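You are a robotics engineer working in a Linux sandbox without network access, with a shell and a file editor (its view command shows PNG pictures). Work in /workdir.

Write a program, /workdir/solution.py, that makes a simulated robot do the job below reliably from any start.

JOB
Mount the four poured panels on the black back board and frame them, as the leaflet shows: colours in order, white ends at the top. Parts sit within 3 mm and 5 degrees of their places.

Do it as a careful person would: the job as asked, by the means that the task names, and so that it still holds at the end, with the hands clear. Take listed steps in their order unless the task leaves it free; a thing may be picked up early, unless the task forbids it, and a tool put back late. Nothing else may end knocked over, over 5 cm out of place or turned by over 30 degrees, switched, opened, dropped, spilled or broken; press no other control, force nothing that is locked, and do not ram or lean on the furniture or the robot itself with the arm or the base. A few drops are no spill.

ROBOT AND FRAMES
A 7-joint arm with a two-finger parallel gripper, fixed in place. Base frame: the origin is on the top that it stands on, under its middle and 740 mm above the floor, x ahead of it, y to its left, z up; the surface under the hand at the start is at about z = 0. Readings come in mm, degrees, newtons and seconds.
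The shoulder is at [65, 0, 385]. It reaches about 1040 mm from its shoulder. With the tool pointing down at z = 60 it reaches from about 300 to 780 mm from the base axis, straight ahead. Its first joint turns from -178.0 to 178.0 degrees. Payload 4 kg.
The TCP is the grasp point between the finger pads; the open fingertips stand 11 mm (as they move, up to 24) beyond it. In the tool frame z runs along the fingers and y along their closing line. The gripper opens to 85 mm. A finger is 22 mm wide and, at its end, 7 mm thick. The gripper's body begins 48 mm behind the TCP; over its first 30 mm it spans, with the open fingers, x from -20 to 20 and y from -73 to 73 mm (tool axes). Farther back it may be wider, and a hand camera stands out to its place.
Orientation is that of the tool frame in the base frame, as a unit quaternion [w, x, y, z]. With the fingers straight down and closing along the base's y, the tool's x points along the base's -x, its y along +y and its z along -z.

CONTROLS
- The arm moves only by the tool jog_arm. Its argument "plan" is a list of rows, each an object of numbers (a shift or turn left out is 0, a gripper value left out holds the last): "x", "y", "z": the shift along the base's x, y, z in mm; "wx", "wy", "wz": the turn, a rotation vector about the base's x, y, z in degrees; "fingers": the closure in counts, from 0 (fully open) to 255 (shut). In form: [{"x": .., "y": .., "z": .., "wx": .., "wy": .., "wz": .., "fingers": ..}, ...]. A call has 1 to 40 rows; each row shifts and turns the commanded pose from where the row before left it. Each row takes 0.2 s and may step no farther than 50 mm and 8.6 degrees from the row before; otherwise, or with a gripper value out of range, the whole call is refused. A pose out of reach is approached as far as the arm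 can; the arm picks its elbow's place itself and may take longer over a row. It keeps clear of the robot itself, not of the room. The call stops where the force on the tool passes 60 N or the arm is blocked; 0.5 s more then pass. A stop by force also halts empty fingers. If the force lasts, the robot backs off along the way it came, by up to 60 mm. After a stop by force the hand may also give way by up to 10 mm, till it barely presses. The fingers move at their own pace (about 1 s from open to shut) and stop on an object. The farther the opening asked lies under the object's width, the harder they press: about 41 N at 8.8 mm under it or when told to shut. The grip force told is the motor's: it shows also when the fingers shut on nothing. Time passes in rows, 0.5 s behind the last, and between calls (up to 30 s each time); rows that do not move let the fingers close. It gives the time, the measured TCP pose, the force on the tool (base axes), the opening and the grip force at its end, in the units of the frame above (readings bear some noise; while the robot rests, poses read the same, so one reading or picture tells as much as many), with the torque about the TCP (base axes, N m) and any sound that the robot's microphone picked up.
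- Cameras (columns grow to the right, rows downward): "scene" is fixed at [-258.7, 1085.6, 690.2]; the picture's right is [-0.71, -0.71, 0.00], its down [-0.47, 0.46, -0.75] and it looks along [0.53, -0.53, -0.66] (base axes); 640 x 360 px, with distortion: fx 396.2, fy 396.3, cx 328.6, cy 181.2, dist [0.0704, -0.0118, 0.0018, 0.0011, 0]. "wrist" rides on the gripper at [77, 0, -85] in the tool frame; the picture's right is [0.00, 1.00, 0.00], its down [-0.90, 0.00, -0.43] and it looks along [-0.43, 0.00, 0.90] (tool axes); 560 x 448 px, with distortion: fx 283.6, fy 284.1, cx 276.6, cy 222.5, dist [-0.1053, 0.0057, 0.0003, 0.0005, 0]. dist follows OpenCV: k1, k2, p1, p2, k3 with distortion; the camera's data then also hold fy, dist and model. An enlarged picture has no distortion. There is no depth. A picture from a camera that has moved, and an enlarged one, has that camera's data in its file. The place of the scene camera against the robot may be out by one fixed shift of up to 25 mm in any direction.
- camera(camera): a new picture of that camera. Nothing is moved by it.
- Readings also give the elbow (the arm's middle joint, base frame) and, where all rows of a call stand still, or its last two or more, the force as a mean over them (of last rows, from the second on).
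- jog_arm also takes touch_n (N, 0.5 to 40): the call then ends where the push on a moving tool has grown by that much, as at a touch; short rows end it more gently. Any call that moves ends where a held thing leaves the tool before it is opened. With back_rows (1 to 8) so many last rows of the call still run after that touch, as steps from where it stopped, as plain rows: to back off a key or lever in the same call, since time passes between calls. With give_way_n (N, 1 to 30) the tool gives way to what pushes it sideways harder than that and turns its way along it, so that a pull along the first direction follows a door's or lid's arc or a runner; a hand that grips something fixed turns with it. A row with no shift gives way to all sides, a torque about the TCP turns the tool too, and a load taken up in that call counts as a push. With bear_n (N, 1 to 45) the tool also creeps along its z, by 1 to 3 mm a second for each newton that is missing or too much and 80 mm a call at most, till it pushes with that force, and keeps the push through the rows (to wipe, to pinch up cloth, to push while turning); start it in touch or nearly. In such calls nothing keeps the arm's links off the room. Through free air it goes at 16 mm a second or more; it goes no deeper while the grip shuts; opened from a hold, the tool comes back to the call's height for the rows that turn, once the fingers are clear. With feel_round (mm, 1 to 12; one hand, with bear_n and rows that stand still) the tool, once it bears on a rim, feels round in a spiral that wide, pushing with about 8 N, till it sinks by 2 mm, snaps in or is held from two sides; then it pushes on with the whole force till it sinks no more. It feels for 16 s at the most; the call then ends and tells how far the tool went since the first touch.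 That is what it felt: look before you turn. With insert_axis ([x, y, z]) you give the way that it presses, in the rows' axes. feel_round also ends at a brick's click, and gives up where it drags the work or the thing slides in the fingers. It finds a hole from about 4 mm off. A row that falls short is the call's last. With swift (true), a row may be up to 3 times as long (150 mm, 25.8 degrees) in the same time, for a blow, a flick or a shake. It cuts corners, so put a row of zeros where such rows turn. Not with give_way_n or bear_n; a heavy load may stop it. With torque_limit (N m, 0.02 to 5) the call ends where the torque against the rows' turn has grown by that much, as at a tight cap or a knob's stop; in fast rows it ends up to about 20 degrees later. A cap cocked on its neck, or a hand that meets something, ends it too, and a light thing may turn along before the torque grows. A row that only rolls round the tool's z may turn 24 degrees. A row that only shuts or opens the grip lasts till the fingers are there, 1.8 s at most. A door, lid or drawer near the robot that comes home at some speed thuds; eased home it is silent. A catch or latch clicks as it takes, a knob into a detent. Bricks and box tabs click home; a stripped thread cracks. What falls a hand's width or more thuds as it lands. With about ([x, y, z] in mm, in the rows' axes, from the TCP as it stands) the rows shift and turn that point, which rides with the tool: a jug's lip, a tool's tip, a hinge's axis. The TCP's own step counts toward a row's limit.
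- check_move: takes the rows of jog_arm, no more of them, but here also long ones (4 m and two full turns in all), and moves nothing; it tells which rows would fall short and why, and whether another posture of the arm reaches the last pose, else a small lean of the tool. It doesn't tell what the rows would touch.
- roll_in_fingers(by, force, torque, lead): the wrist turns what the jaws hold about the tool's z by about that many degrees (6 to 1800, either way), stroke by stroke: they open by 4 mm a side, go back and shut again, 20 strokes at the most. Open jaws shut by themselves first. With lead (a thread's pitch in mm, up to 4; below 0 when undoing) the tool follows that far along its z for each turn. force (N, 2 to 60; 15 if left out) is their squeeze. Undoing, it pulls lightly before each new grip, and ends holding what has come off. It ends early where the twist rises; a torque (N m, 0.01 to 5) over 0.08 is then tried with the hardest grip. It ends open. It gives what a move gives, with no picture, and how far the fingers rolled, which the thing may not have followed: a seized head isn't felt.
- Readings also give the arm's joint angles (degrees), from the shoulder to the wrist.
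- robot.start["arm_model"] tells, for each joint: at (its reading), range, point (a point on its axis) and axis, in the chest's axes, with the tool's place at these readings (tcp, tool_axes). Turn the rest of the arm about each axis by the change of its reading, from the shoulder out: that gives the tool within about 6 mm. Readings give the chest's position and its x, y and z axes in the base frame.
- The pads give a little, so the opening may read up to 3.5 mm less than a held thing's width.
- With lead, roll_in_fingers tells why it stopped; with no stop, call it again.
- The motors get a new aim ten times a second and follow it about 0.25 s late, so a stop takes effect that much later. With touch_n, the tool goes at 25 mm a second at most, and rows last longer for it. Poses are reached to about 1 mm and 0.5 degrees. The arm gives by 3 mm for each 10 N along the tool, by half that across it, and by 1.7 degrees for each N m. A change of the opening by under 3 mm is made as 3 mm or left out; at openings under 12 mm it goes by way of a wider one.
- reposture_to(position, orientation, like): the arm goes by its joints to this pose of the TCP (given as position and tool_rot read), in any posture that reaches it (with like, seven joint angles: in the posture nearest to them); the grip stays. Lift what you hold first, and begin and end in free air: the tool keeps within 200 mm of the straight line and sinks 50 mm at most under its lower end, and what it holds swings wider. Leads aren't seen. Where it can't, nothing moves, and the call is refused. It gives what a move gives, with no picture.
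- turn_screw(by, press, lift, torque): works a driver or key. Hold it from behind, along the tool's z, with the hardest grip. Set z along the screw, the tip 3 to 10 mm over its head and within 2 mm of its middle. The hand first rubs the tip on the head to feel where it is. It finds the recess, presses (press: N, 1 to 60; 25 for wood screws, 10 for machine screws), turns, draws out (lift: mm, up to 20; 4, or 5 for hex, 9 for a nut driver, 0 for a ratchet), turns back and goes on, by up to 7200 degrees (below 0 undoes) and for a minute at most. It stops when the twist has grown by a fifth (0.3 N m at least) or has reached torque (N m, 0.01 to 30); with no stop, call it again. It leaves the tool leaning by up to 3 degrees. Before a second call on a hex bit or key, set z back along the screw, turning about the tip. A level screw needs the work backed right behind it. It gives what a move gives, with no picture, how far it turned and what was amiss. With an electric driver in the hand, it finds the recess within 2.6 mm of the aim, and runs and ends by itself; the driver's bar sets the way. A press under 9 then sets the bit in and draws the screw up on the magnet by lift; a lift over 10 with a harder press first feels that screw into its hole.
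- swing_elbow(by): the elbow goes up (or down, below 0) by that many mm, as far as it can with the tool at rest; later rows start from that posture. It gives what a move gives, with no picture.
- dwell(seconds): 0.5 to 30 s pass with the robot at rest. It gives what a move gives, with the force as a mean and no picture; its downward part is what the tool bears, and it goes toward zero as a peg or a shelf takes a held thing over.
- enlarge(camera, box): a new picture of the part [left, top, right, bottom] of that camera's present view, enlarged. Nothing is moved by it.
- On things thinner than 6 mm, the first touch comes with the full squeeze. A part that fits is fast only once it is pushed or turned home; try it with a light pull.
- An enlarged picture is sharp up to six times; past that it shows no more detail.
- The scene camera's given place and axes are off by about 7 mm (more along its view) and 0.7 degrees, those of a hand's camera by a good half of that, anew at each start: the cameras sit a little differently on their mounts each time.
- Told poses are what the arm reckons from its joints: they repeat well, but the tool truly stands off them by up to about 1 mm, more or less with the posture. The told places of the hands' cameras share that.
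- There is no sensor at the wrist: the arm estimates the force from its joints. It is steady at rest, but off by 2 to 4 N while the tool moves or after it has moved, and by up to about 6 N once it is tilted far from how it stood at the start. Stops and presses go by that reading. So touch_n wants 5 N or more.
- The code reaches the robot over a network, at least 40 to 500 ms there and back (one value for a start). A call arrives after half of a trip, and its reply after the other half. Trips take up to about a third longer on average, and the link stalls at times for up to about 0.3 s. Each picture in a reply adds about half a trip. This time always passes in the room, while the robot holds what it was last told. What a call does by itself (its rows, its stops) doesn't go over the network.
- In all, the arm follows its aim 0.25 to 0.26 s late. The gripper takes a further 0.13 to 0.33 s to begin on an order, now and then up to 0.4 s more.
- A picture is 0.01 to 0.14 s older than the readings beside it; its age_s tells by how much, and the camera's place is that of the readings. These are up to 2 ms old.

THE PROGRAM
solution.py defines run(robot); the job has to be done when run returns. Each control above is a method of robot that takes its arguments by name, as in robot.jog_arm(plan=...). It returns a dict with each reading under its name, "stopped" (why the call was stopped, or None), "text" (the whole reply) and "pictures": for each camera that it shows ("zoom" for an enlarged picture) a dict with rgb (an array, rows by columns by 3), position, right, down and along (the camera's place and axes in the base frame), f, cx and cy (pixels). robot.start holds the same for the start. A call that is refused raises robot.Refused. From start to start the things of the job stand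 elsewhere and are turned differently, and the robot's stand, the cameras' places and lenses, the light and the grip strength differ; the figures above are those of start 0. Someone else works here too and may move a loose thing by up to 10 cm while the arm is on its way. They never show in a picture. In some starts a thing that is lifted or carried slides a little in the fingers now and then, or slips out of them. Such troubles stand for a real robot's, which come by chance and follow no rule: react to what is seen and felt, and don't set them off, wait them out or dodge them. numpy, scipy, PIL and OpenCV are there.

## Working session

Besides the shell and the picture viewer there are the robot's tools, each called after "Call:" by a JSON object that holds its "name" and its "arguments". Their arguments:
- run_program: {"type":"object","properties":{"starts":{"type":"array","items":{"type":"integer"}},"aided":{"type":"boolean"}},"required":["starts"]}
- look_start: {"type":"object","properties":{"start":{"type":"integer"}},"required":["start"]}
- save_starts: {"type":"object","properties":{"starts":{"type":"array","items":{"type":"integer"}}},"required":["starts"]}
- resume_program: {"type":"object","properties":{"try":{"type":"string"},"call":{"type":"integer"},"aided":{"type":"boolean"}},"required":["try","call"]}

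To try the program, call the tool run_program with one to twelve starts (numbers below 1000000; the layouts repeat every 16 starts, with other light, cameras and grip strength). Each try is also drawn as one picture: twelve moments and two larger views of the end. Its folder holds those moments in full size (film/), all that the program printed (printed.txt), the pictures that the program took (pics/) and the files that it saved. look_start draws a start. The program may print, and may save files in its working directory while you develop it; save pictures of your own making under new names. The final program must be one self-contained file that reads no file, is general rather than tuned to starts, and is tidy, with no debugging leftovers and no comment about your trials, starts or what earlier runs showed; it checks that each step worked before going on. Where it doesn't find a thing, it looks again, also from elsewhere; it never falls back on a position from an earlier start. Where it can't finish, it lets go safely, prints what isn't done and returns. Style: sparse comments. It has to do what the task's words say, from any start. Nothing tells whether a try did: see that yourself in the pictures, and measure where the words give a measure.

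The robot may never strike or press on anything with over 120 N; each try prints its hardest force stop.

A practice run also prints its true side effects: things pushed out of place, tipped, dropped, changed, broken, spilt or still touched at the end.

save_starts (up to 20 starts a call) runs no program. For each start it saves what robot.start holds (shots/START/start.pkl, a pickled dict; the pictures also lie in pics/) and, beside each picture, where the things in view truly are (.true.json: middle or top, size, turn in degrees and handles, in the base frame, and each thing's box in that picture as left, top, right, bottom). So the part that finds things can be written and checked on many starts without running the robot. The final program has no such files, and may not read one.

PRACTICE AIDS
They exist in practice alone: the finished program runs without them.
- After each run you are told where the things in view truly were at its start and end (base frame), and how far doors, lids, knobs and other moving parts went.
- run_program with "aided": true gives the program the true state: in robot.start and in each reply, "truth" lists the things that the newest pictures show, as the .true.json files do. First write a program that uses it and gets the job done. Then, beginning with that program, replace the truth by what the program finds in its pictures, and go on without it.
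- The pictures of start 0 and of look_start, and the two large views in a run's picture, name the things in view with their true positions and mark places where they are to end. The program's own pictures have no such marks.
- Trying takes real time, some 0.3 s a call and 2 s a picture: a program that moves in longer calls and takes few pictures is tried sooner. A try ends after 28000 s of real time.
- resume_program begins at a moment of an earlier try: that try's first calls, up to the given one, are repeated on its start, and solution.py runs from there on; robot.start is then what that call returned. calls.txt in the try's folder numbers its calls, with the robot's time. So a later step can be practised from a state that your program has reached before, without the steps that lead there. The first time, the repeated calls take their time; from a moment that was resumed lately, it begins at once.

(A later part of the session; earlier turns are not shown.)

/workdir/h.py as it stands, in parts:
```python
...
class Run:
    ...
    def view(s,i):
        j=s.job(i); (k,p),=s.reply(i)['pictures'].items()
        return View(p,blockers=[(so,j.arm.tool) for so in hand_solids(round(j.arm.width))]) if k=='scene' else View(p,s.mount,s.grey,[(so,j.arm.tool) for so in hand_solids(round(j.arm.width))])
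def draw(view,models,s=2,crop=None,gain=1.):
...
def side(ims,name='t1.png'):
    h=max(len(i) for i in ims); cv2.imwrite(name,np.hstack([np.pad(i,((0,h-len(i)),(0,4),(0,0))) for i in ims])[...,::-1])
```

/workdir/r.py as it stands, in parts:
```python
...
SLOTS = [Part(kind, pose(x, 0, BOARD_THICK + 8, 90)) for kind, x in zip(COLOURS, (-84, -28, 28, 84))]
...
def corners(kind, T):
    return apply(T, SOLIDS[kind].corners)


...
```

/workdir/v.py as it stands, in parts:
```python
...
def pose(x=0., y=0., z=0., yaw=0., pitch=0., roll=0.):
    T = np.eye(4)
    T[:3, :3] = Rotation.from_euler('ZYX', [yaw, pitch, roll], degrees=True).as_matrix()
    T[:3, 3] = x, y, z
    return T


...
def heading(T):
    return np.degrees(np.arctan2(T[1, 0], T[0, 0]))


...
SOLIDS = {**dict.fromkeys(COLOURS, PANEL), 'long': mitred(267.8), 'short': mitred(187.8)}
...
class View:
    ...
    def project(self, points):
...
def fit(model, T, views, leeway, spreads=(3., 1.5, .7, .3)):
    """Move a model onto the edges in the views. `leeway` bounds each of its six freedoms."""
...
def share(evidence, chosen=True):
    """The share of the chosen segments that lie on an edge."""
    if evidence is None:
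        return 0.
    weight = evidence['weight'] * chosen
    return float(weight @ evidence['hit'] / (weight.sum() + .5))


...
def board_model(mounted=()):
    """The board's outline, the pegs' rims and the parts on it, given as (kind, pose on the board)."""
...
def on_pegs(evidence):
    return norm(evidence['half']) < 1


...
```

```bash
cd /workdir; sed -n 1,330p v.py
```

```text
"""Mount four poured panels on a pegged back board and frame them with four mitred rails.

Lengths are in mm and angles in degrees. Poses are 4 x 4 matrices in the base frame.
"""
import itertools
from collections import namedtuple
from contextlib import suppress
from functools import lru_cache

import cv2
import numpy as np
from scipy.optimize import least_squares
from scipy.spatial import ConvexHull
from scipy.spatial.transform import Rotation


# ---------------------------------------------------------------- geometry

def pose(x=0., y=0., z=0., yaw=0., pitch=0., roll=0.):
    T = np.eye(4)
    T[:3, :3] = Rotation.from_euler('ZYX', [yaw, pitch, roll], degrees=True).as_matrix()
    T[:3, 3] = x, y, z
    return T


def twist(v):
    T = np.eye(4)
    T[:3, :3] = Rotation.from_rotvec(v[3:], degrees=True).as_matrix()
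    T[:3, 3] = v[:3]
    return T


def untwist(T):
    return np.r_[T[:3, 3], Rotation.from_matrix(T[:3, :3]).as_rotvec(degrees=True)]


def inv(T):
    return np.linalg.inv(T)


def apply(T, points):
    return np.asarray(points, float) @ T[:3, :3].T + T[:3, 3]


def shifted(T, d):
    T = T.copy()
    T[:3, 3] += d
    return T


def heading(T):
    return np.degrees(np.arctan2(T[1, 0], T[0, 0]))


def slope(T):
    return np.degrees(np.arccos(np.clip(T[2, 2], -1, 1)))


def level(T):
    return pose(*T[:2, 3], 0, heading(T))


def wrap(angle):
    return (angle + 180) % 360 - 180


def norm(v):
    return np.linalg.norm(v, axis=-1)


def ramp(x, low, high):
    return np.clip((x - low) / (high - low), 0, 1)


def first(pair):
    return pair[0]


def grid(*axes):
    return np.array(list(itertools.product(*axes)), float)


class Solid:
    """A convex body, with its edges cut into short segments."""

    def __init__(self, corners, step=11.):
        self.corners = np.asarray(corners, float)
        planes = ConvexHull(self.corners).equations
        self.planes = planes[np.unique(planes.round(5) + 0., axis=0, return_index=True)[1]]
        on = abs(self.corners @ self.planes[:, :3].T + self.planes[:, 3]) < 1e-3
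        mid, half, faces = [], [], []
        for i, j in itertools.combinations(range(len(on)), 2):
            shared = np.nonzero(on[i] & on[j])[0]
            if len(shared) == 2:
                a, d = self.corners[i], self.corners[j] - self.corners[i]
                count = max(2, round(norm(d) / step))
                margin = min(1.5 / norm(d), .2)
                cuts = np.linspace(margin, 1 - margin, count + 1)
                for t0, t1 in zip(cuts, cuts[1:]):
                    mid.append(a + d * (t0 + t1) / 2)
                    half.append(d * (t1 - t0) / 2)
                    faces.append(shared)
        self.mid, self.half, self.faces = np.array(mid), np.array(half), np.array(faces)
        self.skin = np.vstack([self.corners, self.mid])

    def distance(self, T, points):
        """Lower bound of the points' distance from the body; below zero inside it."""
        return (apply(inv(T), points) @ self.planes[:, :3].T + self.planes[:, 3]).max(-1)

    def hides(self, T, eye, points, margin=1.):
        back = inv(T)
        eye = apply(back, eye)
        gap = eye @ self.planes[:, :3].T + self.planes[:, 3] - margin
        rate = (apply(back, points) - eye) @ self.planes[:, :3].T
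        t = -gap / np.where(abs(rate) < 1e-9, 1e-9, rate)
        enter = np.where(rate < 0, t, 0).max(-1)
        return enter < np.where(rate < 0, 1, t).min(-1).clip(max=1)

    def edges(self, T, eye, outline_only=False):
        """Middles, half lengths and weights of the edge segments that face the eye."""
        ray = apply(inv(T), eye) - self.mid
        facing = np.einsum('nfk,nk->nf', self.planes[self.faces, :3], ray / norm(ray)[:, None])
        outline = (facing.max(1) > 0) & (facing.min(1) <= 0)
        crease = (facing.min(1) > 0) & (not outline_only)
        keep = outline | crease
        weight = np.where(abs(facing).min(1) < .07, .3, 1.) * np.where(facing.max(1) < .12, .3, 1.)
        return self.mid[keep], self.half[keep], weight[keep]


def block(x, y, z):
    return Solid(grid([-x / 2, x / 2], [-y / 2, y / 2], [-z / 2, z / 2]))


def mitred(length):
    """A rail; its long, outer face is at +y."""
    return Solid([[sx * (length / 2 - cut), y, z] for sx in (-1, 1)
                  for cut, y in ((0, 7.9), (15.8, -7.9)) for z in (-11, 11)])


# ---------------------------------------------------------------- the kit, as the leaflet shows it

BOARD_THICK, PEG_TOP, PEG_RADIUS, TRAY_TOP = 11., 20., 3., 9.
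BOARD = Solid(grid([-135, 135], [-95, 95], [0, BOARD_THICK]))
TRAY = Solid(grid([-160, 160], [-120, 120], [0, TRAY_TOP]), step=25.)
PEG = Solid(grid([-PEG_RADIUS, PEG_RADIUS], [-PEG_RADIUS, PEG_RADIUS], [BOARD_THICK, PEG_TOP]))
PEGS = np.vstack([grid([-x, x], [-y, y], [0]) for x, y in ((28, 40), (84, 40), (90, 87), (127, 50))])
PANEL = block(129.5, 41.5, 16)  # its white end is at +x
COLOURS = ('teal', 'purple', 'pink', 'gold')
SOLIDS = {**dict.fromkeys(COLOURS, PANEL), 'long': mitred(267.8), 'short': mitred(187.8)}
HOLE_X = {**dict.fromkeys(COLOURS, 40.), 'long': 90., 'short': 50.}
# The leaflet leans back from its front edge and faces +x.
LEAFLET = Solid([[x, y, z] for x, z in ((0, 0), (-134, 265), (-136, 265), (-193, 0)) for y in (-210, 210)], step=30.)


def size(kind):
    return np.ptp(SOLIDS[kind].corners, axis=0)


# ---------------------------------------------------------------- the hand

CAMERA = np.array([77., 0., -85.])
CAMERA_BODY = Solid(grid([55, 95], [-48, 48], [-110, -75]))
# Balls (x, y, z, radius) around the hand, its camera and the wrist.
HAND_BALLS = np.array([[0, 30, 0, 26], [0, -30, 0, 26], [0, 42, -58, 34], [0, -42, -58, 34], [0, 0, -115, 50],
                       [77, 22, -100, 33], [77, -22, -100, 33], [0, 0, -185, 72], [0, 0, -250, 55], [0, 0, -310, 62]])


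def finger_reach(width):
    """How far the fingertips stand beyond the TCP at this opening."""
    return np.sqrt(57 ** 2 - (width / 2 - 5.5) ** 2) - 32.4


@lru_cache(maxsize=None)
def hand_solids(width):
    tip, w = finger_reach(width), width / 2
    sections = ([(11, w, tip), (11, w + 7.5, tip), (11, w, tip - 17), (11, w + 7.5, tip - 17)],
                [(11, w, tip - 17), (11, w + 13, tip - 17), (11, w, tip - 38), (14, w + 22, tip - 38)],
                [(19, w + 1, tip - 41), (14, w + 32, tip - 47), (19, 7, -78), (14, 68, -68), (14, 68, -90)])
    solids = [Solid([[sx * x, side * y, z] for x, y, z in section for sx in (-1, 1)], step=6.)
              for section in sections for side in (-1, 1)]
    return solids + [Solid(grid([-20, 20], [-25, 25], [-50, -70])), Solid(grid([-36, 36], [-42, 42], [-70, -150]))]


@lru_cache(maxsize=None)
def hand_skin(width):
    return np.vstack([solid.skin for solid in (*hand_solids(width), CAMERA_BODY)])


# ---------------------------------------------------------------- pictures

class View:
    """A picture and its camera. `mount` corrects the told camera pose, `grey` the colour cast."""

    def __init__(self, picture, mount=np.eye(4), grey=(0., 0.), blockers=()):
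        axes = np.array([picture['right'], picture['down'], picture['along']], float).T
        self.told = np.eye(4)
        self.told[:3, :3] = Rotation.from_matrix(axes).as_matrix()
        self.told[:3, 3] = picture['position']
        self.set_mount(mount)
        self.focal = np.array([picture['f'], picture.get('fy', picture['f'])], float)
        self.centre = np.array([picture['cx'], picture['cy']], float)
        self.dist = np.asarray(picture.get('dist', np.zeros(5)), float)
        self.rgb = cv2.GaussianBlur(np.asarray(picture['rgb'], np.float32), (0, 0), .6)
        self.extent = np.array(self.rgb.shape[1::-1])
        self.grey, self.blockers = grey, list(blockers)

    def set_mount(self, mount):
        self.pose = self.told @ mount
        self.eye = self.pose[:3, 3]

    def project(self, points):
        c = (points - self.eye) @ self.pose[:3, :3]
        depth = np.maximum(c[..., 2], 1.)
        x, y = c[..., 0] / depth, c[..., 1] / depth
        k1, k2, p1, p2, k3 = self.dist
        r2 = np.minimum(x * x + y * y, 2.5)
        gain = 1 + r2 * (k1 + r2 * (k2 + r2 * k3))
        return np.stack([x * gain + 2 * p1 * x * y + p2 * (r2 + 2 * x * x),
                         y * gain + 2 * p2 * x * y + p1 * (r2 + 2 * y * y)], -1) * self.focal + self.centre

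    def sees(self, points, bodies=(), border=3):
        u = self.project(points)
        seen = ((u > border) & (u < self.extent - 1 - border)).all(-1)
        for solid, T in [*self.blockers, *bodies]:
            if seen.any():
                seen[seen] = ~solid.hides(T, self.eye, points[seen])
        return seen

    def pixels(self, u):
        flat = u.reshape(len(u), -1, 2).astype(np.float32)
        rgb = cv2.remap(self.rgb, flat, None, cv2.INTER_LINEAR, borderMode=cv2.BORDER_REPLICATE)
        return rgb.reshape(*u.shape[:-1], 3)

    def tones(self, points):
        """Log brightness, log red over green and log green over blue at these points."""
        r, g, b = np.moveaxis(np.log(self.pixels(self.project(points)) + 8), -1, 0)
        return g, r - g - self.grey[0], g - b - self.grey[1]

    def box(self, points, margin=8):
        u = self.project(points)
        low = np.clip(u.min(0) - margin, 0, self.extent - 40)
        high = np.clip(u.max(0) + margin, low + 40, self.extent)
        return [int(v) for v in (*low, *high)]


def likeness(kind, a, b):
    """How much the two colour ratios look like this material, from 0 to 1."""
    if kind == 'teal':
        return ramp(-a, .08, .2) * ramp(-a - abs(b), 0, .05)
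    if kind == 'purple':
        return ramp(-b, .06, .18) * ramp(-.9 * b - a, 0, .04) * ramp(a, -.1, -.04)
    if kind == 'pink':
        return ramp(a, .06, .18) * ramp(a + .9 * b, 0, .04) * ramp(-b - .15 * a, -.04, .01)
    if kind == 'gold':
        return ramp(b - np.maximum(2 * a, .32), 0, .15) * ramp(a, 0, .06)
    if kind == 'white':
        return ramp(np.hypot(a, .6 * (b - .04)), .11, .06)
    if kind == 'tray':
        return ramp(a, .05, .09) * ramp(a, .24, .19) * ramp(b, .11, .17) * ramp(b, .5, .4)
    oak = ramp(a, .17, .24) * ramp(2.3 * a - b, 0, .1)
    glaring = ramp(a, .11, .17) * ramp(1.55 * a - b, 0, .05)
    return np.maximum(oak, glaring) * ramp(b - .6 * a, 0, .06)


# ---------------------------------------------------------------- rough search on a level plane

def scan(view, centre, radius, z, layers, score, angles, cell=2.5, count=3, ignored=()):
    """Best (score, pose) of a pattern of boxes, slid and turned over the plane at height z."""
    n = int(radius / cell)
    steps = np.arange(-n, n + 1) * cell
    xs, ys = np.meshgrid(steps, steps)
    points = np.dstack([xs + centre[0], ys + centre[1], np.full_like(xs, z)])
    few = points[::3, ::3]
    seen = cv2.resize(view.sees(few, ignored).astype(np.float32), xs.shape) > .5
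    maps = np.dstack([m * seen for m in layers(*view.tones(points))] + [seen]).astype(np.float32)
    pad = int(190 / cell)
    found = []
    for angle in angles:
        turn = cv2.getRotationMatrix2D((n, n), float(angle), 1.)
        turn[:, 2] += pad
        sums = cv2.integral(cv2.warpAffine(maps, turn, (2 * (n + pad) + 1,) * 2), sdepth=cv2.CV_32F)

        def mean(layer, x0, x1, y0, y1):
            i0, i1, j0, j1 = (pad + int(np.floor(v / cell + 1)) for v in (x0, x1, y0, y1))
            part = lambda j, i: sums[j:j + 2 * n + 1, i:i + 2 * n + 1, layer]
            return (part(j1, i1) - part(j0, i1) - part(j1, i0) + part(j0, i0)) / ((i1 - i0) * (j1 - j0))

        values = score(mean).astype(np.float32)
        for _ in range(count):
            _, best, _, at = cv2.minMaxLoc(values)
            found.append((best, pose(*centre[:2], z, angle) @ pose(steps[at[0]], steps[at[1]])))
            cv2.circle(values, at, int(25 / cell), -9., -1)
    found.sort(key=first, reverse=True)
    distinct = []
    for value, T in found:
        if len(distinct) < count and all(norm(T[:2, 3] - U[:2, 3]) > 28 for _, U in distinct):
            distinct.append((value, T))
    return distinct


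def rim(mean, layer, x, y, depth):
    return [mean(layer, x, x + depth, -y, y), mean(layer, -x - depth, -x, -y, y),
            mean(layer, -x, x, y, y + depth), mean(layer, -x, x, -y - depth, -y)]


def spot_board(view, centre, radius, cell=4.):
    def score(mean):
        inside = np.max([mean(0, x, x + 120, y, y + 80) for x in (-120, 0) for y in (-80, 0)], 0)
        around = np.sort([(light + 1e-3) / (seen + 1e-3) for light, seen in
                          zip(rim(mean, 0, 142, 102, 14), rim(mean, -1, 142, 102, 14))], 0)
        whole = mean(-1, -125, 125, -85, 85) > .97
        return whole * (around[:3].mean(0) - inside - 2 * mean(1, -120, 120, -80, 80))

    layers = lambda light, a, b: [light - 3, ramp(np.hypot(a, b), .2, .4)]
    found = scan(view, centre, radius, BOARD_THICK, layers, score, range(0, 180, 4), cell, count=6)
    return [shifted(T, (0, 0, -BOARD_THICK)) for value, T in found if value > .2]


def spot_trays(view, centre, radius, cell=5.):
    """Guesses at wooden trays, as (score, pose); the nearer to the centre, the better."""
    def score(mean):
        return mean(0, -155, 155, -115, 115) - np.mean(rim(mean, 0, 165, 125, 20), 0)

    layers = lambda light, a, b: [np.maximum(likeness('tray', a, b), likeness('long', a, b))]
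    found = scan(view, centre, radius, TRAY_TOP, layers, score, range(0, 180, 3), cell, count=12)
    return [(value - max(0, norm(T[:2, 3] - centre[:2]) - 320) / 400, level(T)) for value, T in found]


def spot_leaflet(view, board, known=None):
    """Score and pose of the likeliest white sheet near the board, and the best score close to the known pose."""
```

```bash
cd /workdir; awk '/^   #34[0-9]/{p=1} p' runs/035_start101/log.txt | grep -v '^travel\|^stock\|camera\|enlarge\|^fit_board' | cut -c1-130 | grep -v 'kept.*\[[-0. ]*\]$' | head -70
```

```text
   #340 jog 4  t 520.20 [347.8, 214.1, 110.2] F [1.3, 1.1, -1.1] w 22.10 0.20 J [64, 43, 39, 124, -54, 32, -76] Ez 688  
   #341 jog 1  t 522.10 [347.7, 214.2, 110.2] F [1.2, 1.0, -1.1] w 85.30 0.10 J [64, 43, 39, 124, -54, 32, -76] Ez 687  
   #342 jog 17  t 526.40 [422.1, 240.3, 193.8] F [-0.2, -0.1, -1.1] w 85.30 0.10 J [43, 32, 15, 106, -12, 42, 11] Ez 736  
   #344 jog 5  t 528.70 [324.9, 155.1, 193.8] F [0.0, -0.4, -1.1] w 85.30 0.10 J [42, 21, 15, 129, -11, 29, 12] Ez 776  
inspect short [-0.21  0.54 -0.93  1.38  0.07 -0.19] error 1.3 (0.80, 0.81, 0.78, 0.79) colour 0.98
   #346 jog 7  t 531.50 [504.1, 244.6, 242.2] F [0.1, -0.5, -3.8] w 85.30 0.00 J [39, 36, 17, 88, -12, 57, 10] Ez 724  
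   #348 jog 5  t 533.90 [408.3, 159.5, 242.6] F [1.6, 0.9, -1.6] w 85.30 0.10 J [39, 22, 19, 112, -10, 45, 10] Ez 772  
inspect teal [0.12 0.02 0.21 1.41 0.42 0.21] error 0.5 (0.76, 0.88, 0.76, 0.88) colour 0.69
inspect purple [-0.05  0.1   0.49 -1.73 -0.19  0.46] error 0.6 (0.93, 0.93, 0.93, 0.93) colour 0.76
inspect pink [-0.19  0.01  0.36 -2.06 -0.32 -0.22] error 0.7 (0.79, 0.79, 0.79, 0.79) colour 0.81
inspect gold [ 0.02  0.1   0.52 -2.87 -0.5   0.4 ] error 0.9 (0.72, 0.71, 0.72, 0.71) colour 0.49
inspect long [-1.81  0.42 -0.84  2.03 -0.08  0.01] error 2.2 (0.78, 0.78, 0.78, 0.78) colour 0.99
inspect long [-1.24  0.33 -0.99  0.99  0.19 -0.03] error 1.9 (0.94, 0.94, 0.93, 0.94) colour 0.97
inspect short [0.09 0.12 3.13 0.48 2.24 0.15] error 5.1 (0.84, 0.88, 0.83, 0.89) colour 0.98
inspect short [ 1.78  0.49 -1.09  0.97 -0.12 -0.19] error 2.3 (0.77, 0.77, 0.79, 0.79) colour 0.97
===== short
   #350 jog 6  t 537.00 [575.6, 196.2, 215.9] F [0.4, 1.6, -2.9] w 85.30 0.10 J [31, 43, 18, 79, -15, 59, 11] Ez 688  
find short grade 0.88 [602.92 206.93  21.97] yaw -92.3 slope 0.0
   #353 jog 14  t 543.10 [632.5, 125.0, 242.7] F [0.5, 0.2, -4.2] w 85.30 0.00 J [-2, 32, -14, 110, 8, 3, 71] Ez 741  
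   #356 jog 6  t 546.00 [451.4, 182.7, 202.4] F [0.2, -0.4, -1.8] w 85.30 0.00 J [19, 31, -6, 106, 5, 42, 58] Ez 743  
refind short grade 0.75 [603.03 207.21  22.99] yaw -92.2 slope 0.1
holes ()
holes (-0.01, -0.01, -0.00)
leaflet 0.26 stayed 0.26 best 0.26 [277.48 318.95] 3.00
grasp mount (180.00, 0.00, 0.00, 0.00, 0.00, 3.00) opening 30.80 cost 3 slack 121 roll 67 margin 121
   #360 jog 6  t 552.90 [603.7, 206.5, 124.2] F [-0.5, 1.7, -2.4] w 85.30 0.00 J [17, 54, -6, 75, 6, 50, 62] Ez 633  
   #361 jog 1  t 554.70 [603.6, 206.5, 124.5] F [-0.5, 1.8, -2.3] w 30.90 0.00 J [17, 53, -6, 75, 6, 50, 62] Ez 633  
hover [-2.45 -0.24  0.4  -0.   -0.01 -0.16] share 0.85
   #363 jog 4  t 556.70 [602.7, 209.6, 64.4] F [0.8, 0.3, -2.1] w 30.90 0.20 J [18, 59, -5, 76, 7, 44, 61] Ez 598  
hover [-2.57 -0.13  0.59 -0.   -0.03 -0.17] share 0.87
   #365 jog 6 {'touch_n': 8} t 559.10 [604.3, 209.9, 44.3] F [0.9, 0.5, 4.5] w 31.30 0.80 J [18, 61, -5, 75, 7, 42, 61] Ez 583  
   #366 jog 3  t 560.50 [601.6, 209.9, 44.9] F [1.8, 1.7, -2.5] w 30.90 0.10 J [18, 61, -5, 76, 7, 42, 61] Ez 585  
at grasp [ 0.04 -1.37 -4.77  0.1   0.04  0.12]
hover [-0.8  -0.02  0.33  0.   -0.03 -0.16] share 0.77
   #368 jog 1  t 562.70 [601.4, 209.8, 45.2] F [-0.3, -1.0, -0.7] w 16.00 36.90 J [18, 61, -5, 76, 7, 42, 61] Ez 586  
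   #369 jog 5  t 564.50 [601.6, 210.2, 75.7] F [0.2, -0.6, -2.7] w 16.00 36.70 J [17, 58, -6, 76, 7, 45, 61] Ez 604  
hold 0.70 steady 0.70 sunk 0.68  [ 0.37  1.28 -0.08 -0.   -0.    0.2 ]
   #371 jog 2  t 566.10 [619.4, 208.0, 76.2] F [0.9, 1.8, -2.3] w 16.00 36.90 J [17, 60, -6, 72, 7, 48, 62] Ez 595  
   #373 jog 2  t 567.80 [603.3, 209.8, 75.9] F [0.5, 0.2, -2.1] w 16.00 36.80 J [17, 58, -6, 76, 7, 45, 61] Ez 604  
   #374 jog 5 {'touch_n': 8} t 569.60 [602.8, 209.2, 60.0] F [0.0, 1.8, -1.6] w 16.00 36.90 J [17, 60, -6, 76, 7, 43, 61] Ez 594  
miss [-1.81  0.29  0.02 -1.62  0.28 -0.02]
   #376 jog 2  t 571.20 [601.6, 209.6, 59.8] F [1.1, 0.9, -2.0] w 16.00 36.70 J [18, 60, -5, 76, 6, 43, 62] Ez 596  
miss [-0.09 -0.14  0.53 -0.79 -0.11  0.5 ]
   #378 jog 2  t 572.90 [601.3, 209.5, 60.2] F [-0.1, 0.6, -1.5] w 16.00 37.20 J [18, 60, -5, 76, 6, 44, 62] Ez 594  
miss [0.3  0.01 0.11 0.5  0.01 0.44]
   #380 jog 2  t 574.60 [601.2, 209.3, 61.0] F [-0.4, -0.6, -2.5] w 16.00 36.60 J [18, 59, -5, 76, 6, 43, 62] Ez 597  
miss [ 0.06  0.13 -0.78  0.26  0.12 -0.81]
   #382 jog 15 {'touch_n': 6} t 578.60 [601.6, 209.6, 45.0] F [-0.4, 0.2, -1.4] w 16.00 36.40 J [18, 61, -5, 76, 6, 42, 61] Ez 586
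push 6 height 0.9
   #383 jog 1  t 580.00 [601.5, 209.6, 44.9] F [-0.2, -0.2, -1.5] w 22.10 0.10 J [18, 61, -5, 76, 6, 42, 61] Ez 586  
   #384 jog 3  t 581.40 [601.5, 209.3, 110.9] F [0.0, 2.1, -2.8] w 22.10 0.10 J [17, 55, -6, 76, 6, 48, 61] Ez 626  
   #385 jog 1  t 583.40 [601.1, 209.3, 110.4] F [0.1, 2.1, -2.7] w 85.30 0.10 J [18, 55, -5, 76, 6, 48, 61] Ez 626  
   #386 jog 9  t 586.10 [569.8, 240.6, 194.2] F [0.6, -0.8, -2.7] w 85.30 0.10 J [30, 45, 9, 78, -8, 56, 6] Ez 677  
   #388 jog 5  t 588.50 [476.3, 154.2, 194.4] F [1.6, -0.1, -1.8] w 85.30 0.10 J [27, 33, 11, 104, -9, 42, 8] Ez 735  
inspect short [-0.18  0.4  -1.83 -0.77 -0.06 -0.03] error 1.9 (0.72, 0.71, 0.71, 0.70) colour 0.99
   #390 jog 4  t 590.70 [501.8, 245.4, 241.5] F [-0.4, 2.1, -0.5] w 85.30 0.10 J [34, 35, 9, 88, -6, 56, 5] Ez 725  
   #392 jog 5  t 593.10 [409.0, 157.6, 242.4] F [-0.3, 1.2, -1.7] w 85.30 0.20 J [31, 22, 10, 113, -5, 45, 6] Ez 774  
inspect teal [0.03 0.09 0.41 1.25 0.33 0.19] error 0.7 (0.75, 0.88, 0.72, 0.86) colour 0.68
inspect purple [-0.05  0.05  0.48 -1.62 -0.39  0.41] error 0.8 (0.93, 0.93, 0.93, 0.93) colour 0.78
inspect pink [-0.2  -0.    0.35 -1.94 -0.41 -0.24] error 0.8 (0.79, 0.79, 0.79, 0.79) colour 0.85
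inspect gold [-0.06  0.07  0.34 -2.77 -0.79  0.41] error 0.9 (0.70, 0.71, 0.72, 0.70) colour 0.50
inspect long [-0.22  0.65 -1.28  2.2   0.28  0.03] error 2.1 (0.77, 0.78, 0.77, 0.77) colour 1.00
inspect long [-0.98  0.34 -0.85  1.09 -0.07 -0.04] error 1.5 (0.94, 0.94, 0.93, 0.94) colour 0.97
inspect short [0.39 0.05 3.21 0.73 2.37 0.13] error 5.3 (0.84, 0.89, 0.86, 0.89) colour 0.97
inspect short [ 0.35  0.28 -0.66  1.04  0.41  0.08] error 1.2 (0.76, 0.76, 0.76, 0.80) colour 0.97
===== short
   #394 jog 6  t 596.20 [575.8, 196.6, 216.3] F [0.2, 1.1, -1.7] w 85.30 0.10 J [27, 43, 11, 79, -9, 58, 7] Ez 691  
find short grade 0.88 [602.93 206.71  21.8 ] yaw -92.2 slope 0.0
   #397 jog 14  t 602.30 [632.9, 125.1, 242.8] F [2.3, 1.1, -2.0] w 85.30 0.10 J [-2, 32, -15, 110, 18, 3, 62] Ez 740  
   #400 jog 6  t 605.30 [451.1, 181.6, 202.7] F [1.4, 1.4, -3.1] w 85.30 0.10 J [14, 32, -15, 105, 11, 43, 52] Ez 741  
```

```bash
cd /workdir; sed -n 330,688p v.py
```

```text
    """Score and pose of the likeliest white sheet near the board, and the best score close to the known pose."""
    def sheet(across, up):
        return np.array([[-135 * u / 297, a, 265 * u / 297] for a in across for u in up])

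    wide, high = np.linspace(-190, 190, 9), np.linspace(20, 277, 7)
    inner = np.vstack([sheet(wide, [5, 292]), sheet([-205, 205], high)])
    outer = np.vstack([sheet(wide, [-7, 304]), sheet([-217, 217], high)])
    drawing = sheet(np.linspace(85, 175, 8), np.linspace(35, 65, 3))

    def best(candidates):
        turn = np.exp(1j * np.radians(candidates[:, 2:]))

        def tones(points):
            flat = candidates[:, :1] + 1j * candidates[:, 1:2] + turn * (points[:, 0] + 1j * points[:, 1])
            return view.tones(np.dstack([flat.real, flat.imag, 0 * flat.real + points[:, 2]]))

        light, a, b = tones(inner)
        value = np.clip(light - tones(outer)[0], -.2, .25).mean(1) - .3 * ramp(np.hypot(a, b), .15, .3).mean(1)
        value += .1 * ramp(np.hypot(*tones(drawing)[1:]), .15, .4).mean(1)
        return value.max(), candidates[value.argmax()]

    steps = np.arange(-500, 501, 10)
    places = grid(steps, steps)
    found = []
    for yaw in range(0, 360, 4):
        behind, aside = (places @ pose(yaw=yaw + 180)[:2, :2]).T
        near = places[(behind > 60) & (behind < 420) & (abs(aside) < 320)] + board[:2, 3]
        facing = (view.eye[:2] - near.mean(0)) @ pose(yaw=yaw)[:2, 0] > 0
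        if facing and (known is None or abs(wrap(yaw - heading(known))) < 45):
            found.append(best(np.c_[near, np.full(len(near), yaw)]))
    fine = grid(range(-12, 13, 3), range(-12, 13, 3), range(-4, 5))
    value, (x, y, yaw) = max((best(at + fine) for _, at in sorted(found, key=first)[-6:]), key=first)
    return value, pose(x, y, 0, yaw), 0. if known is None else best(np.r_[known[:2, 3], heading(known)] + fine)[0]


def spot_parts(view, kind, centre, radius, count, ignored=(), z=19., cell=2.5):
    """Level guesses at parts of this kind, as (score, pose)."""
    half = size(kind)[0] / 2

    def panel(mean):
        paint = mean(0, -65, 20, -20, 20)
        beside = mean(0, -65, 20, 27, 37) + mean(0, -65, 20, -37, -27) + mean(0, -80, -70, -20, 20)
        return (paint - .4 * beside) * (.7 + .3 * mean(1, 35, 62, -17, 17))

    def rail(mean):
        thirds = np.linspace(14 - half, half - 14, 4)
        inside = np.array([mean(0, x0, x1, -7, 7) for x0, x1 in zip(thirds, thirds[1:])])
        beside = mean(0, -half, half, 13, 22) + mean(0, -half, half, -22, -13)
        beyond = mean(0, half + 2, half + 24, -6, 6) + mean(0, -half - 24, -half - 2, -6, 6)
        return .7 * inside.mean(0) + .3 * inside.min(0) - .3 * beside - .35 * beyond

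    layers = lambda light, a, b: [likeness(kind, a, b), likeness('white', a, b)]
    if kind in COLOURS:
        found = scan(view, centre, radius, z, layers, panel, range(0, 360, 6), cell, count)
    else:
        found = scan(view, centre, radius, z, layers, rail, np.arange(0, 180, 2.5), cell, count, ignored)
    return [f for f in found if f[0] > (.1 if kind in COLOURS else .3)]


# ---------------------------------------------------------------- fitting models to edges

OPPONENT = np.array([[1 / 3, 1 / 3, 1 / 3], [1.6, -1.6, 0], [0, 1., -1.]], np.float32)
FINE = (2., 1., .5, .3, .2)  # how far an edge may lie off the model, round by round


def edge_peaks(view, mid, half, reach, peaks=4):
    """The strongest edges across each segment: their offsets in mm and their strengths."""
    along = view.project(mid[:, None] + half[:, None] * np.linspace(-1, 1, 9)[:, None])
    at = along[:, 4]
    tangent = along[:, -1] - along[:, 0]
    normal = tangent[:, ::-1] * [1, -1] / (norm(tangent)[:, None] + 1e-9)
    gradient = np.einsum('nkj,nj->nk', view.project(mid[:, None] + .1 * np.eye(3)) - at[:, None], normal) / .1
    scale = norm(gradient) + 1e-9
    n = int(np.clip(reach * np.median(scale), 2, 40)) + 3
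    across = np.arange(-n, n + 1)[:, None] * normal[:, None, None]
    profile = view.pixels(along[:, :, None] + across).mean(1) @ OPPONENT.T
    change = norm(profile[:, 2:] - profile[:, :-2])
    level = profile[..., 0].mean(1, keepdims=True) + 25
    before, here, after = change[:, :-2], change[:, 1:-1], change[:, 2:]
    strength = np.where((here > before) & (here >= after), here / level, 0)
    offset = np.arange(2 - n, n - 1) + .5 * (after - before) / np.maximum(2 * here - before - after, 1e-6)
    best = np.argsort(-strength, axis=1)[:, :peaks]
    strength = np.take_along_axis(strength, best, 1)
    offset = np.where(strength > 0, np.take_along_axis(offset, best, 1), 0)
    return dict(offset=offset / scale[:, None], strength=strength ** 2 / (strength ** 2 + .07 ** 2),
                direction=gradient / scale[:, None], scale=scale, at=at, normal=normal)


def measure(model, T, views, reach):
    """Edge evidence of all views for a model, which lists its segments for a view and a pose."""
    rows = []
    for index, view in enumerate(views):
        mid, half, weight = model(view, T)
        if len(mid):
            row = edge_peaks(view, apply(T, mid), half @ T[:3, :3].T, reach)
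            rows.append(dict(row, mid=mid, half=half, weight=weight, view=np.full(len(mid), index)))
    return {key: np.concatenate([row[key] for row in rows]) for key in rows[0]} if rows else None


def match(evidence, moved, spread):
    """For each segment the likeliest edge's offset, and the trust in it."""
    sigma = np.maximum(spread, .7 / evidence['scale'])[:, None]
    odds = evidence['strength'] * np.exp(-.5 * ((evidence['offset'] - moved[:, None]) / sigma) ** 2)
    total = odds.sum(1)
    sharp = odds ** 2 + 1e-30
    return (sharp * evidence['offset']).sum(1) / sharp.sum(1), total / (total + .25)


def fit(model, T, views, leeway, spreads=(3., 1.5, .7, .3)):
    """Move a model onto the edges in the views. `leeway` bounds each of its six freedoms."""
    stiffness = np.diag(1 / np.square(leeway, dtype=float))
    prior, evidence = T, None
    for spread in spreads:
        evidence = measure(model, T, views, 2.5 * spread + .5)
        if evidence is None:
            break
        d = evidence['direction'] @ T[:3, :3]
        J = np.hstack([d, np.radians(np.cross(evidence['mid'], d))])
        noise = np.maximum(.5 * spread + .1, .5 / evidence['scale'])
        pull, step = untwist(inv(T) @ prior), np.zeros(6)
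        for _ in range(5):
            target, trust = match(evidence, J @ step, spread)
            JW = J.T * (trust * evidence['weight'] / noise ** 2)
            step = np.linalg.solve(JW @ J + stiffness, JW @ target + stiffness @ pull)
        T = T @ twist(step)
        evidence['target'], evidence['trust'] = match(evidence, J @ step, spread)
        miss = abs(evidence['offset'] - (J @ step)[:, None]) / np.maximum(.5, 1.2 / evidence['scale'])[:, None]
        evidence['hit'] = (evidence['strength'] * ramp(miss, 1.5, .5)).max(1)
    return T, evidence


def share(evidence, chosen=True):
    """The share of the chosen segments that lie on an edge."""
    if evidence is None:
        return 0.
    weight = evidence['weight'] * chosen
    return float(weight @ evidence['hit'] / (weight.sum() + .5))


def best_fit(fits):
    return max(fits, key=lambda result: share(result[1]))


def solid_model(solid, others=(), outline_only=False):
    def model(view, T):
        mid, half, weight = solid.edges(T, view.eye, outline_only)
        seen = view.sees(apply(T, mid), others)
        return mid[seen], half[seen], weight[seen]
    return model


def board_model(mounted=()):
    """The board's outline, the pegs' rims and the parts on it, given as (kind, pose on the board)."""
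    turn = np.radians(np.arange(0, 360, 45))
    ring = np.c_[np.cos(turn), np.sin(turn), 0 * turn]
    rims = (PEGS[:, None] + ring * PEG_RADIUS + [0, 0, PEG_TOP - 1]).reshape(-1, 3)
    tangents = np.tile(ring[:, [1, 0, 2]] * [-.5, .5, 0], (len(PEGS), 1))

    def model(view, T):
        bodies = [(SOLIDS[kind], T @ place) for kind, place in mounted]
        mid, half, weight = BOARD.edges(T, view.eye, outline_only=True)
        groups = [(mid, half, weight, bodies), (rims, tangents, np.full(len(rims), .6), bodies)]
        for i, (kind, place) in enumerate(mounted):
            mid, half, weight = SOLIDS[kind].edges(T @ place, view.eye, outline_only=True)
            groups.append((apply(place, mid), half @ place[:3, :3].T, .2 * weight, bodies[:i] + bodies[i + 1:]))
        seen = np.concatenate([view.sees(apply(T, group[0]), group[3]) for group in groups])
        return [np.concatenate([group[k] for group in groups])[seen] for k in range(3)]
    return model


def on_pegs(evidence):
    return norm(evidence['half']) < 1


def calibrate(views, fits):
    """The camera's true mount and the board's pose that explain all views of the board."""
    mount, T = np.eye(4), level(fits[-1][0])
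    for _ in range(2):
        def residuals(v):
            rows = [v[:6] / [6, 6, 6, 1, 1, 1]]
            for view, (_, e) in zip(views, fits):
                view.set_mount(twist(v[:6]))
                u = view.project(apply(T @ pose(v[6], v[7], 0, v[8]), e['mid']))
                error = ((u - e['at']) * e['normal']).sum(1) / e['scale'] - e['target']
                rows.append(error * np.sqrt(e['trust'] * e['weight']) / .3)
            return np.concatenate(rows)

        solution = least_squares(residuals, np.r_[untwist(mount), 0, 0, 0], loss='soft_l1')
        v = solution.x
        error = .3 * np.median(abs(residuals(v)))
        mount, T = twist(v[:6]), T @ pose(v[6], v[7], 0, v[8])
        fits = [fit(board_model(), T, [view], [1, 1, 1, .3, .3, .3], (.7, .3)) for view in views]
    return mount, T, error


# ---------------------------------------------------------------- parts in pictures

def surface_points(kind, T, view):
    """Points on the faces that the view sees; of a panel's poured face only the painted stretch."""
    length, width, height = size(kind)
    xs = np.linspace(-.38 * length, .38 * length, 15)
    eye = apply(inv(T), view.eye)
    faces = []
    for axis, extent, other in ((2, height, width), (1, width, height)):
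        side = np.sign(eye[axis])
        if abs(eye[axis]) - extent / 2 > .25 * norm(eye):
            painted = xs[xs < 12] if kind in COLOURS and axis == 2 and side > 0 else xs
            across = np.linspace(-.3 * other, .3 * other, 5)
            flat = [side * extent / 2]
            faces.append(grid(painted, across, flat) if axis == 2 else grid(painted, flat, across))
    points = apply(T, np.vstack(faces)) if faces else np.zeros((0, 3))
    return points[view.sees(points)]


def colour_share(kind, T, views, points=None):
    values = []
    for view in views:
        at = surface_points(kind, T, view) if points is None else apply(T, points)
        at = at[view.sees(at)]
        if len(at):
            values.append(likeness(kind, *view.tones(at)[1:]))
    return float(np.concatenate(values).mean()) if values else 0.


def at_ends(evidence):
    return abs(evidence['half'][:, 0]) < .9 * norm(evidence['half'])


def end_to_end(evidence):
    """From 0 to 1: how well the sides and the ends of a part lie on edges in the first view."""
    if evidence is None:
        return 0.
    ends, chosen = at_ends(evidence), evidence['view'] == 0
    return .6 * share(evidence, chosen & ~ends) + .4 * share(evidence, chosen & ends)


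def grade(kind, T, views, evidence):
    """From 0 to 1: how well a fitted part agrees with the pictures in its edges, ends and colour."""
    if evidence is None:
        return 0.
    ends = [share(evidence, at_ends(evidence) & (side * evidence['mid'][:, 0] > 0)) for side in (-1, 1)]
    value = .5 * share(evidence, ~at_ends(evidence)) + .15 * max(ends) + .35 * min(ends)
    value *= ramp(colour_share(kind, T, views), *((-.05, .2) if kind in COLOURS else (0, .5)))
    if kind in COLOURS and abs(T[2, 2]) > .5:
        up = np.sign(T[2, 2])
        painted = colour_share(kind, T, views, grid([48, 52, 56, 60], [-12, -6, 0, 6, 12], [8 * up]))
        value *= 1 - .7 * (painted if up > 0 else 1 - painted)
    return float(value)


def quarter_turns(T):
    """By how many quarter turns a part is rolled about its length."""
    return round(np.degrees(np.arctan2(T[2, 1], T[2, 2])) / 90) % 4


def section(kind, T):
    """Width and height of a part as it lies."""
    return size(kind)[1:][::-1 if quarter_turns(T) % 2 else 1]


def lies_flat(T):
    return slope(T @ pose(roll=-90 * quarter_turns(T))) < 1


def rolled(leeway, turns):
    """A leeway for an upright part, in the axes of one that is rolled by so many quarter turns."""
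    return np.take(leeway, [0, 2, 1, 3, 5, 4] if turns % 2 else range(6))


def leeway_of(T, flat):
    return rolled((15, 15, .7, .1, .1, 10), quarter_turns(T)) if flat else (15, 15, 10, 8, 8, 10)


def fit_part(kind, guesses, views, others, flat, enough=.8):
    """The best (grade, pose) reached from these guesses."""
    model = solid_model(SOLIDS[kind], others)
    results = []
    for guess in guesses:
        T, evidence = fit(model, guess, views, leeway_of(guess, flat))
        results.append((grade(kind, T, views, evidence), T))
        if results[-1][0] > enough:
            break
    for _, guess in sorted(results, key=first, reverse=True)[:3]:
        T, evidence = fit(model, guess, views, leeway_of(guess, flat), (1.5, .7, .3))
        results.append((grade(kind, T, views, evidence), T))
    return max(results, key=first)


def at_height(T, eye, z):
    """The same guess, moved along the line of sight to another height."""
    ray = T[:3, 3] - eye
    return shifted(T, ray * (z - T[2, 3]) / ray[2])


def flat_guesses(kind, T, eye, floor, rolls):
    guesses = []
    for roll, x in grid(rolls, [0, 6, -6] + [-22] * (kind in COLOURS and any(rolls))):
        for flip in (0,) if kind in COLOURS or abs(roll) == 90 else (0, 180):
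            rest = floor + section(kind, pose(roll=roll))[1] / 2
            guesses.append(at_height(pose(*T[:3, 3], heading(T)), eye, rest) @ pose(x, yaw=flip, roll=roll))
    return guesses


def tilted_guesses(kind, T, eye):
    guesses = []
    for floor, pitch in ((5, 0), (20, 0), (30, 0), (6, 3), (6, -3), (14, 7), (14, -7), (22, 12), (22, -12)):
        for roll in (0, 16, -16) if kind in COLOURS else (0, 25, -25, 90, -90):
            base = at_height(pose(*T[:3, 3], heading(T)), eye, floor + section(kind, pose(roll=roll))[1] / 2)
            for flip in (0,) if kind in COLOURS or abs(roll) == 90 else (0, 180):
                guesses.append(base @ pose(pitch=pitch) @ pose(yaw=flip, roll=roll))
    return guesses


def identify(kind, guess, views, others=(), thorough=True):
    """Grade and pose of the part near a guess. Flat and upright goes first unless the pictures say otherwise."""
    def lying(near, rolls):
        on_tray, on_table = (fit_part(kind, flat_guesses(kind, near, eye, floor, rolls), views, others, True)
                             for floor in (TRAY_TOP, 0))
        return on_table if on_table[0] > on_tray[0] + (.03 if thorough else .1) else on_tray

    eye = views[0].eye
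    value, T = lying(guess, [0])
    if value > (.8 if thorough else .6):
        return value, T
    free, U = fit_part(kind, [guess, T] + tilted_guesses(kind, guess, eye) * thorough, views, others, False)
    if thorough:
        slid = [U @ pose(x, roll=roll) for x, roll in grid([0, -8, 8, -16, 16, -26, 26], [0, 180][:2 - (kind in COLOURS)])]
        free, U = max((free, U), fit_part(kind, slid, views, others, False), key=first)
    rivals = [(value, T), (free - .1, U), lying(U, [0])]
    for near in (guess, U)[:1 + thorough]:
        tumbled, V = lying(near, [90, -90, 180] if kind in COLOURS else [90, -90])
        rivals.append((tumbled - .05, V))
    return max(rivals, key=first)


def holes(kind, T):
    return apply(T, grid([-HOLE_X[kind], HOLE_X[kind]], [0], [-size(kind)[2] / 2]))


def hole_darkness(kind, T, view):
    """How much darker than the face beside them the holes look; None if the view does not show them."""
    centres = holes(kind, T)
    rays = view.eye - centres
    centres = centres[(rays @ -T[:3, 2] / norm(rays) > .25) & view.sees(centres)]
    if not len(centres):
        return None
    inside, beside = ((view.tones(centres[:, None] + grid(xs, [-1, 0, 1], [0]) @ T[:3, :3].T)[0]).mean(1)
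                      for xs in ([-1.5, 0, 1.5], [-10, -7, 7, 10]))
    return (beside - inside).min()


def holes_down(kind, T, views):
    """Of the two poses that a part's shape leaves open, the one that agrees with where its holes are seen."""
    def support(U):
        seen = [darkness for darkness in (hole_darkness(kind, U, view) for view in views) if darkness is not None]
        log('holes', seen)  #DEV
        return max(seen) - .15 if seen else 0

    return max(T, T @ pose(pitch=180), key=support)
```

```bash
cd /workdir; grep '^board' runs/035_start101/log.txt | cut -c1-150; awk '/^   #346/{p=1} /^   #361/{p=0} p' runs/035_start101/log.txt | grep '^fit_b\|^stock\|find\|camera\|enlarge' | cut -c1-200; awk '/^   #400/{p=1} p' runs/035_start101/log.txt | grep -v '^travel\|^stock\|camera\|enlarge\|^miss\|^hold\|^   #' | cut -c1-130
cat > t.py <<'E'
from h import *
r=Run('035_start101')
ims=[]
for i in (347,349):
    v=r.view(i); P=pose(475,213,0,178)@SLOTS[6].pose
    u=v.project(corners('short',P)); lo=np.maximum(u.min(0)-20,0); hi=u.max(0)+20
    ims.append(draw(v,[],4,(*lo,*hi),1.3))
for i in (352,355,358):
    v=r.view(i); im=np.clip(v.rgb,0,255).astype(np.uint8); ims.append(cv2.resize(im,None,fx=400/len(im),fy=400/len(im)))
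side(ims[:2]); side(ims[2:],'t2.png')
E
python3 t.py
```

```text
board [475.24 211.68] 178.03 mount [ 3.43 -1.12 -9.49 -0.22  0.04  0.29] grey (0.03, -0.01)
   #347 camera wrist
fit_board [ 0.4   0.04  0.62  0.02  0.01 -0.09] share 0.72
   #349 camera wrist
fit_board [-0.02 -0.22  0.48 -0.01 -0.02  0.02] share 0.72
   #351 camera wrist
stock ((short, 0.72, [603. 207.  20.]), (short, 0.35, [597. 221.  20.]), (short, 0.42, [602. 174.  21.]))
   #352 enlarge (156, 76, 383, 208)
find short grade 0.88 [602.92 206.93  21.97] yaw -92.3 slope 0.0
fit_board [4.45 0.31 0.24 0.   0.07 0.11] share 0.55
   #354 camera wrist
   #355 enlarge (66, 12, 179, 276)
   #357 camera wrist
   #358 enlarge (363, 9, 489, 273)
refind short grade 0.75 [603.03 207.21  22.99] yaw -92.2 slope 0.1
   #359 camera scene
refind short grade 0.77 [603.05 206.84  22.88] yaw -92.2 slope 0.1
holes ()
holes (-0.01, -0.01, -0.00)
fit_board [ 3.47  1.   -0.83  0.06  0.13  0.08] share 0.67
fit_board [-3.43 -1.05  0.85 -0.01 -0.01 -0.22] share 0.71
inspect short [ 0.38  1.75 -8.3  -0.28 -1.57 -0.18] error 9.9 (0.67, 0.67, 0.66, 0.56) colour 0.98
fit_board [-0.25  0.26  0.69  0.03  0.01  0.02] share 0.74
fit_board [ 0.22 -0.09  0.39 -0.01 -0.01 -0.06] share 0.72
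inspect teal [0.04 0.09 0.32 1.2  0.33 0.2 ] error 0.6 (0.78, 0.89, 0.73, 0.88) colour 0.68
inspect purple [-0.04  0.05  0.49 -1.64 -0.33  0.42] error 0.7 (0.93, 0.93, 0.93, 0.93) colour 0.78
inspect pink [-0.18  0.01  0.38 -1.95 -0.42 -0.21] error 0.8 (0.79, 0.79, 0.79, 0.79) colour 0.84
inspect gold [ 0.03  0.16  0.6  -2.63 -0.49  0.39] error 0.9 (0.72, 0.71, 0.71, 0.71) colour 0.47
inspect long [-0.41  0.68 -1.29  2.25  0.2   0.02] error 2.0 (0.77, 0.78, 0.77, 0.77) colour 1.00
inspect long [ 1.35  0.4  -1.    1.14 -0.17 -0.05] error 2.0 (0.93, 0.94, 0.93, 0.94) colour 0.99
inspect short [ 1.82  0.34  0.44  0.72 -0.32 -0.12] error 2.0 (0.89, 0.88, 0.85, 0.86) colour 0.98
inspect short [ 1.88  0.44 -1.01  1.06  0.01 -0.17] error 2.3 (0.76, 0.79, 0.79, 0.79) colour 0.97
cpu 84.47
```

View /workdir/t1.png

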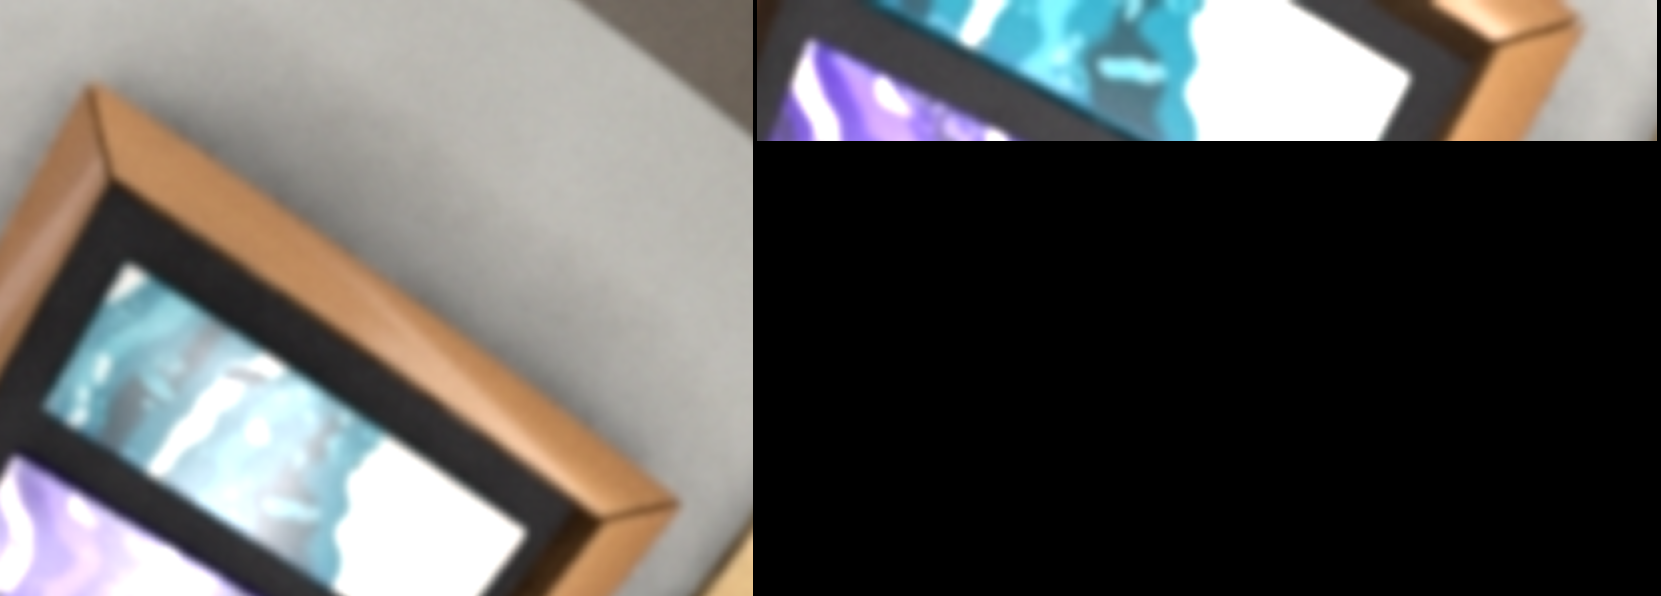

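```bash
cd /workdir; cat > t.py <<'E'
from h import *
import glob
# how often does the wide board fit win, and by how much?
r=Run('035_start101')
B=pose(475.0,212.6,0,178.0)
for i,mounted,blk in ((351,SLOTS[:6]+SLOTS[7:],0),(351,SLOTS[:6]+SLOTS[7:],1),(347,SLOTS,0),(349,SLOTS,0)):
    v=r.view(i)
    if blk: v.blockers.append((SOLIDS['short'],pose(602.92,206.93,21.97,-92.3)))
    model, leeway = board_model(mounted), [4, 4, .5, .1, .1, 2]
    for sp in ((2., 1., .5, .3),(6., 4., 2., 1., .5, .3)):
        T,e=fit(model,B,[v],leeway,sp); print(i,blk,T[:3,3].round(2),round(heading(T),2),round(share(e),2))
E
python3 t.py; cat runs/02[1-9]*/log.txt runs/03*/log.txt | grep '^fit_board' | sed 's/[][]/ /g' | awk '{d=sqrt($2*$2+$3*$3); if(d>2) printf "%.1f:%s ", d,$NF}'; echo; cat runs/02[1-9]*/log.txt runs/03*/log.txt | grep '^fit_board' | awk '{printf "%.1f\n", $NF}' | sort | uniq -c | tr '\n' ';'
```

```text
351 0 [471.46 211.9    0.25] 177.85 0.55
351 0 [471.46 211.91   0.27] 177.84 0.55
351 1 [475.01 211.76   0.42] 177.76 0.76
351 1 [475.02 211.77   0.44] 177.76 0.76
347 0 [475.89 211.82   0.63] 177.72 0.72
347 0 [475.89 211.82   0.63] 177.72 0.72
349 0 [475.92 212.04   0.48] 177.73 0.72
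349 0 [475.92 212.04   0.48] 177.73 0.72
12.6:0.41 21.2:0.91 5.4:0.91 4.5:0.71 4.0:0.80 4.5:0.55 4.1:0.81 3.6:0.67 3.6:0.71 
      1 0.4;      2 0.6;     49 0.7;    365 0.8;   1376 0.9;     92 1.0;
```

```bash
cd /workdir; awk '/^   #400/{p=1} p' runs/035_start101/log.txt | grep 'camera' | head -4; cat > t.py <<'E'
from h import *
r=Run('035_start101')
B=pose(475.3,211.9,0,177.75)
for i in (404,406):
    try: v=r.view(i)
    except Exception as e: print(i,e); continue
    model, leeway = board_model(SLOTS), [4, 4, .5, .1, .1, 2]
    for sp in ((2., 1., .5, .3),(6., 4., 2., 1., .5, .3)):
        T,e=fit(model,B,[v],leeway,sp); print(i,T[:3,3].round(2),round(heading(T),2),round(share(e),2), 'pegs',e['weight'][on_pegs(e)].sum(),'all',e['weight'].sum().round(1))
    if i==404: side([draw(v,[(model,B)],2)])
E
python3 t.py
```

```text
   #401 camera wrist
   #404 camera wrist
   #406 camera wrist
   #408 camera wrist
404 [472.38 211.01  -0.8 ] 178.0 0.67 pegs 0.0 all 61.1
404 [472.38 210.99  -0.81] 178.01 0.67 pegs 0.0 all 61.1
406 [475.84 211.93   0.85] 177.78 0.71 pegs 0.0 all 53.4
406 [475.84 211.93   0.85] 177.78 0.71 pegs 0.0 all 53.4
```

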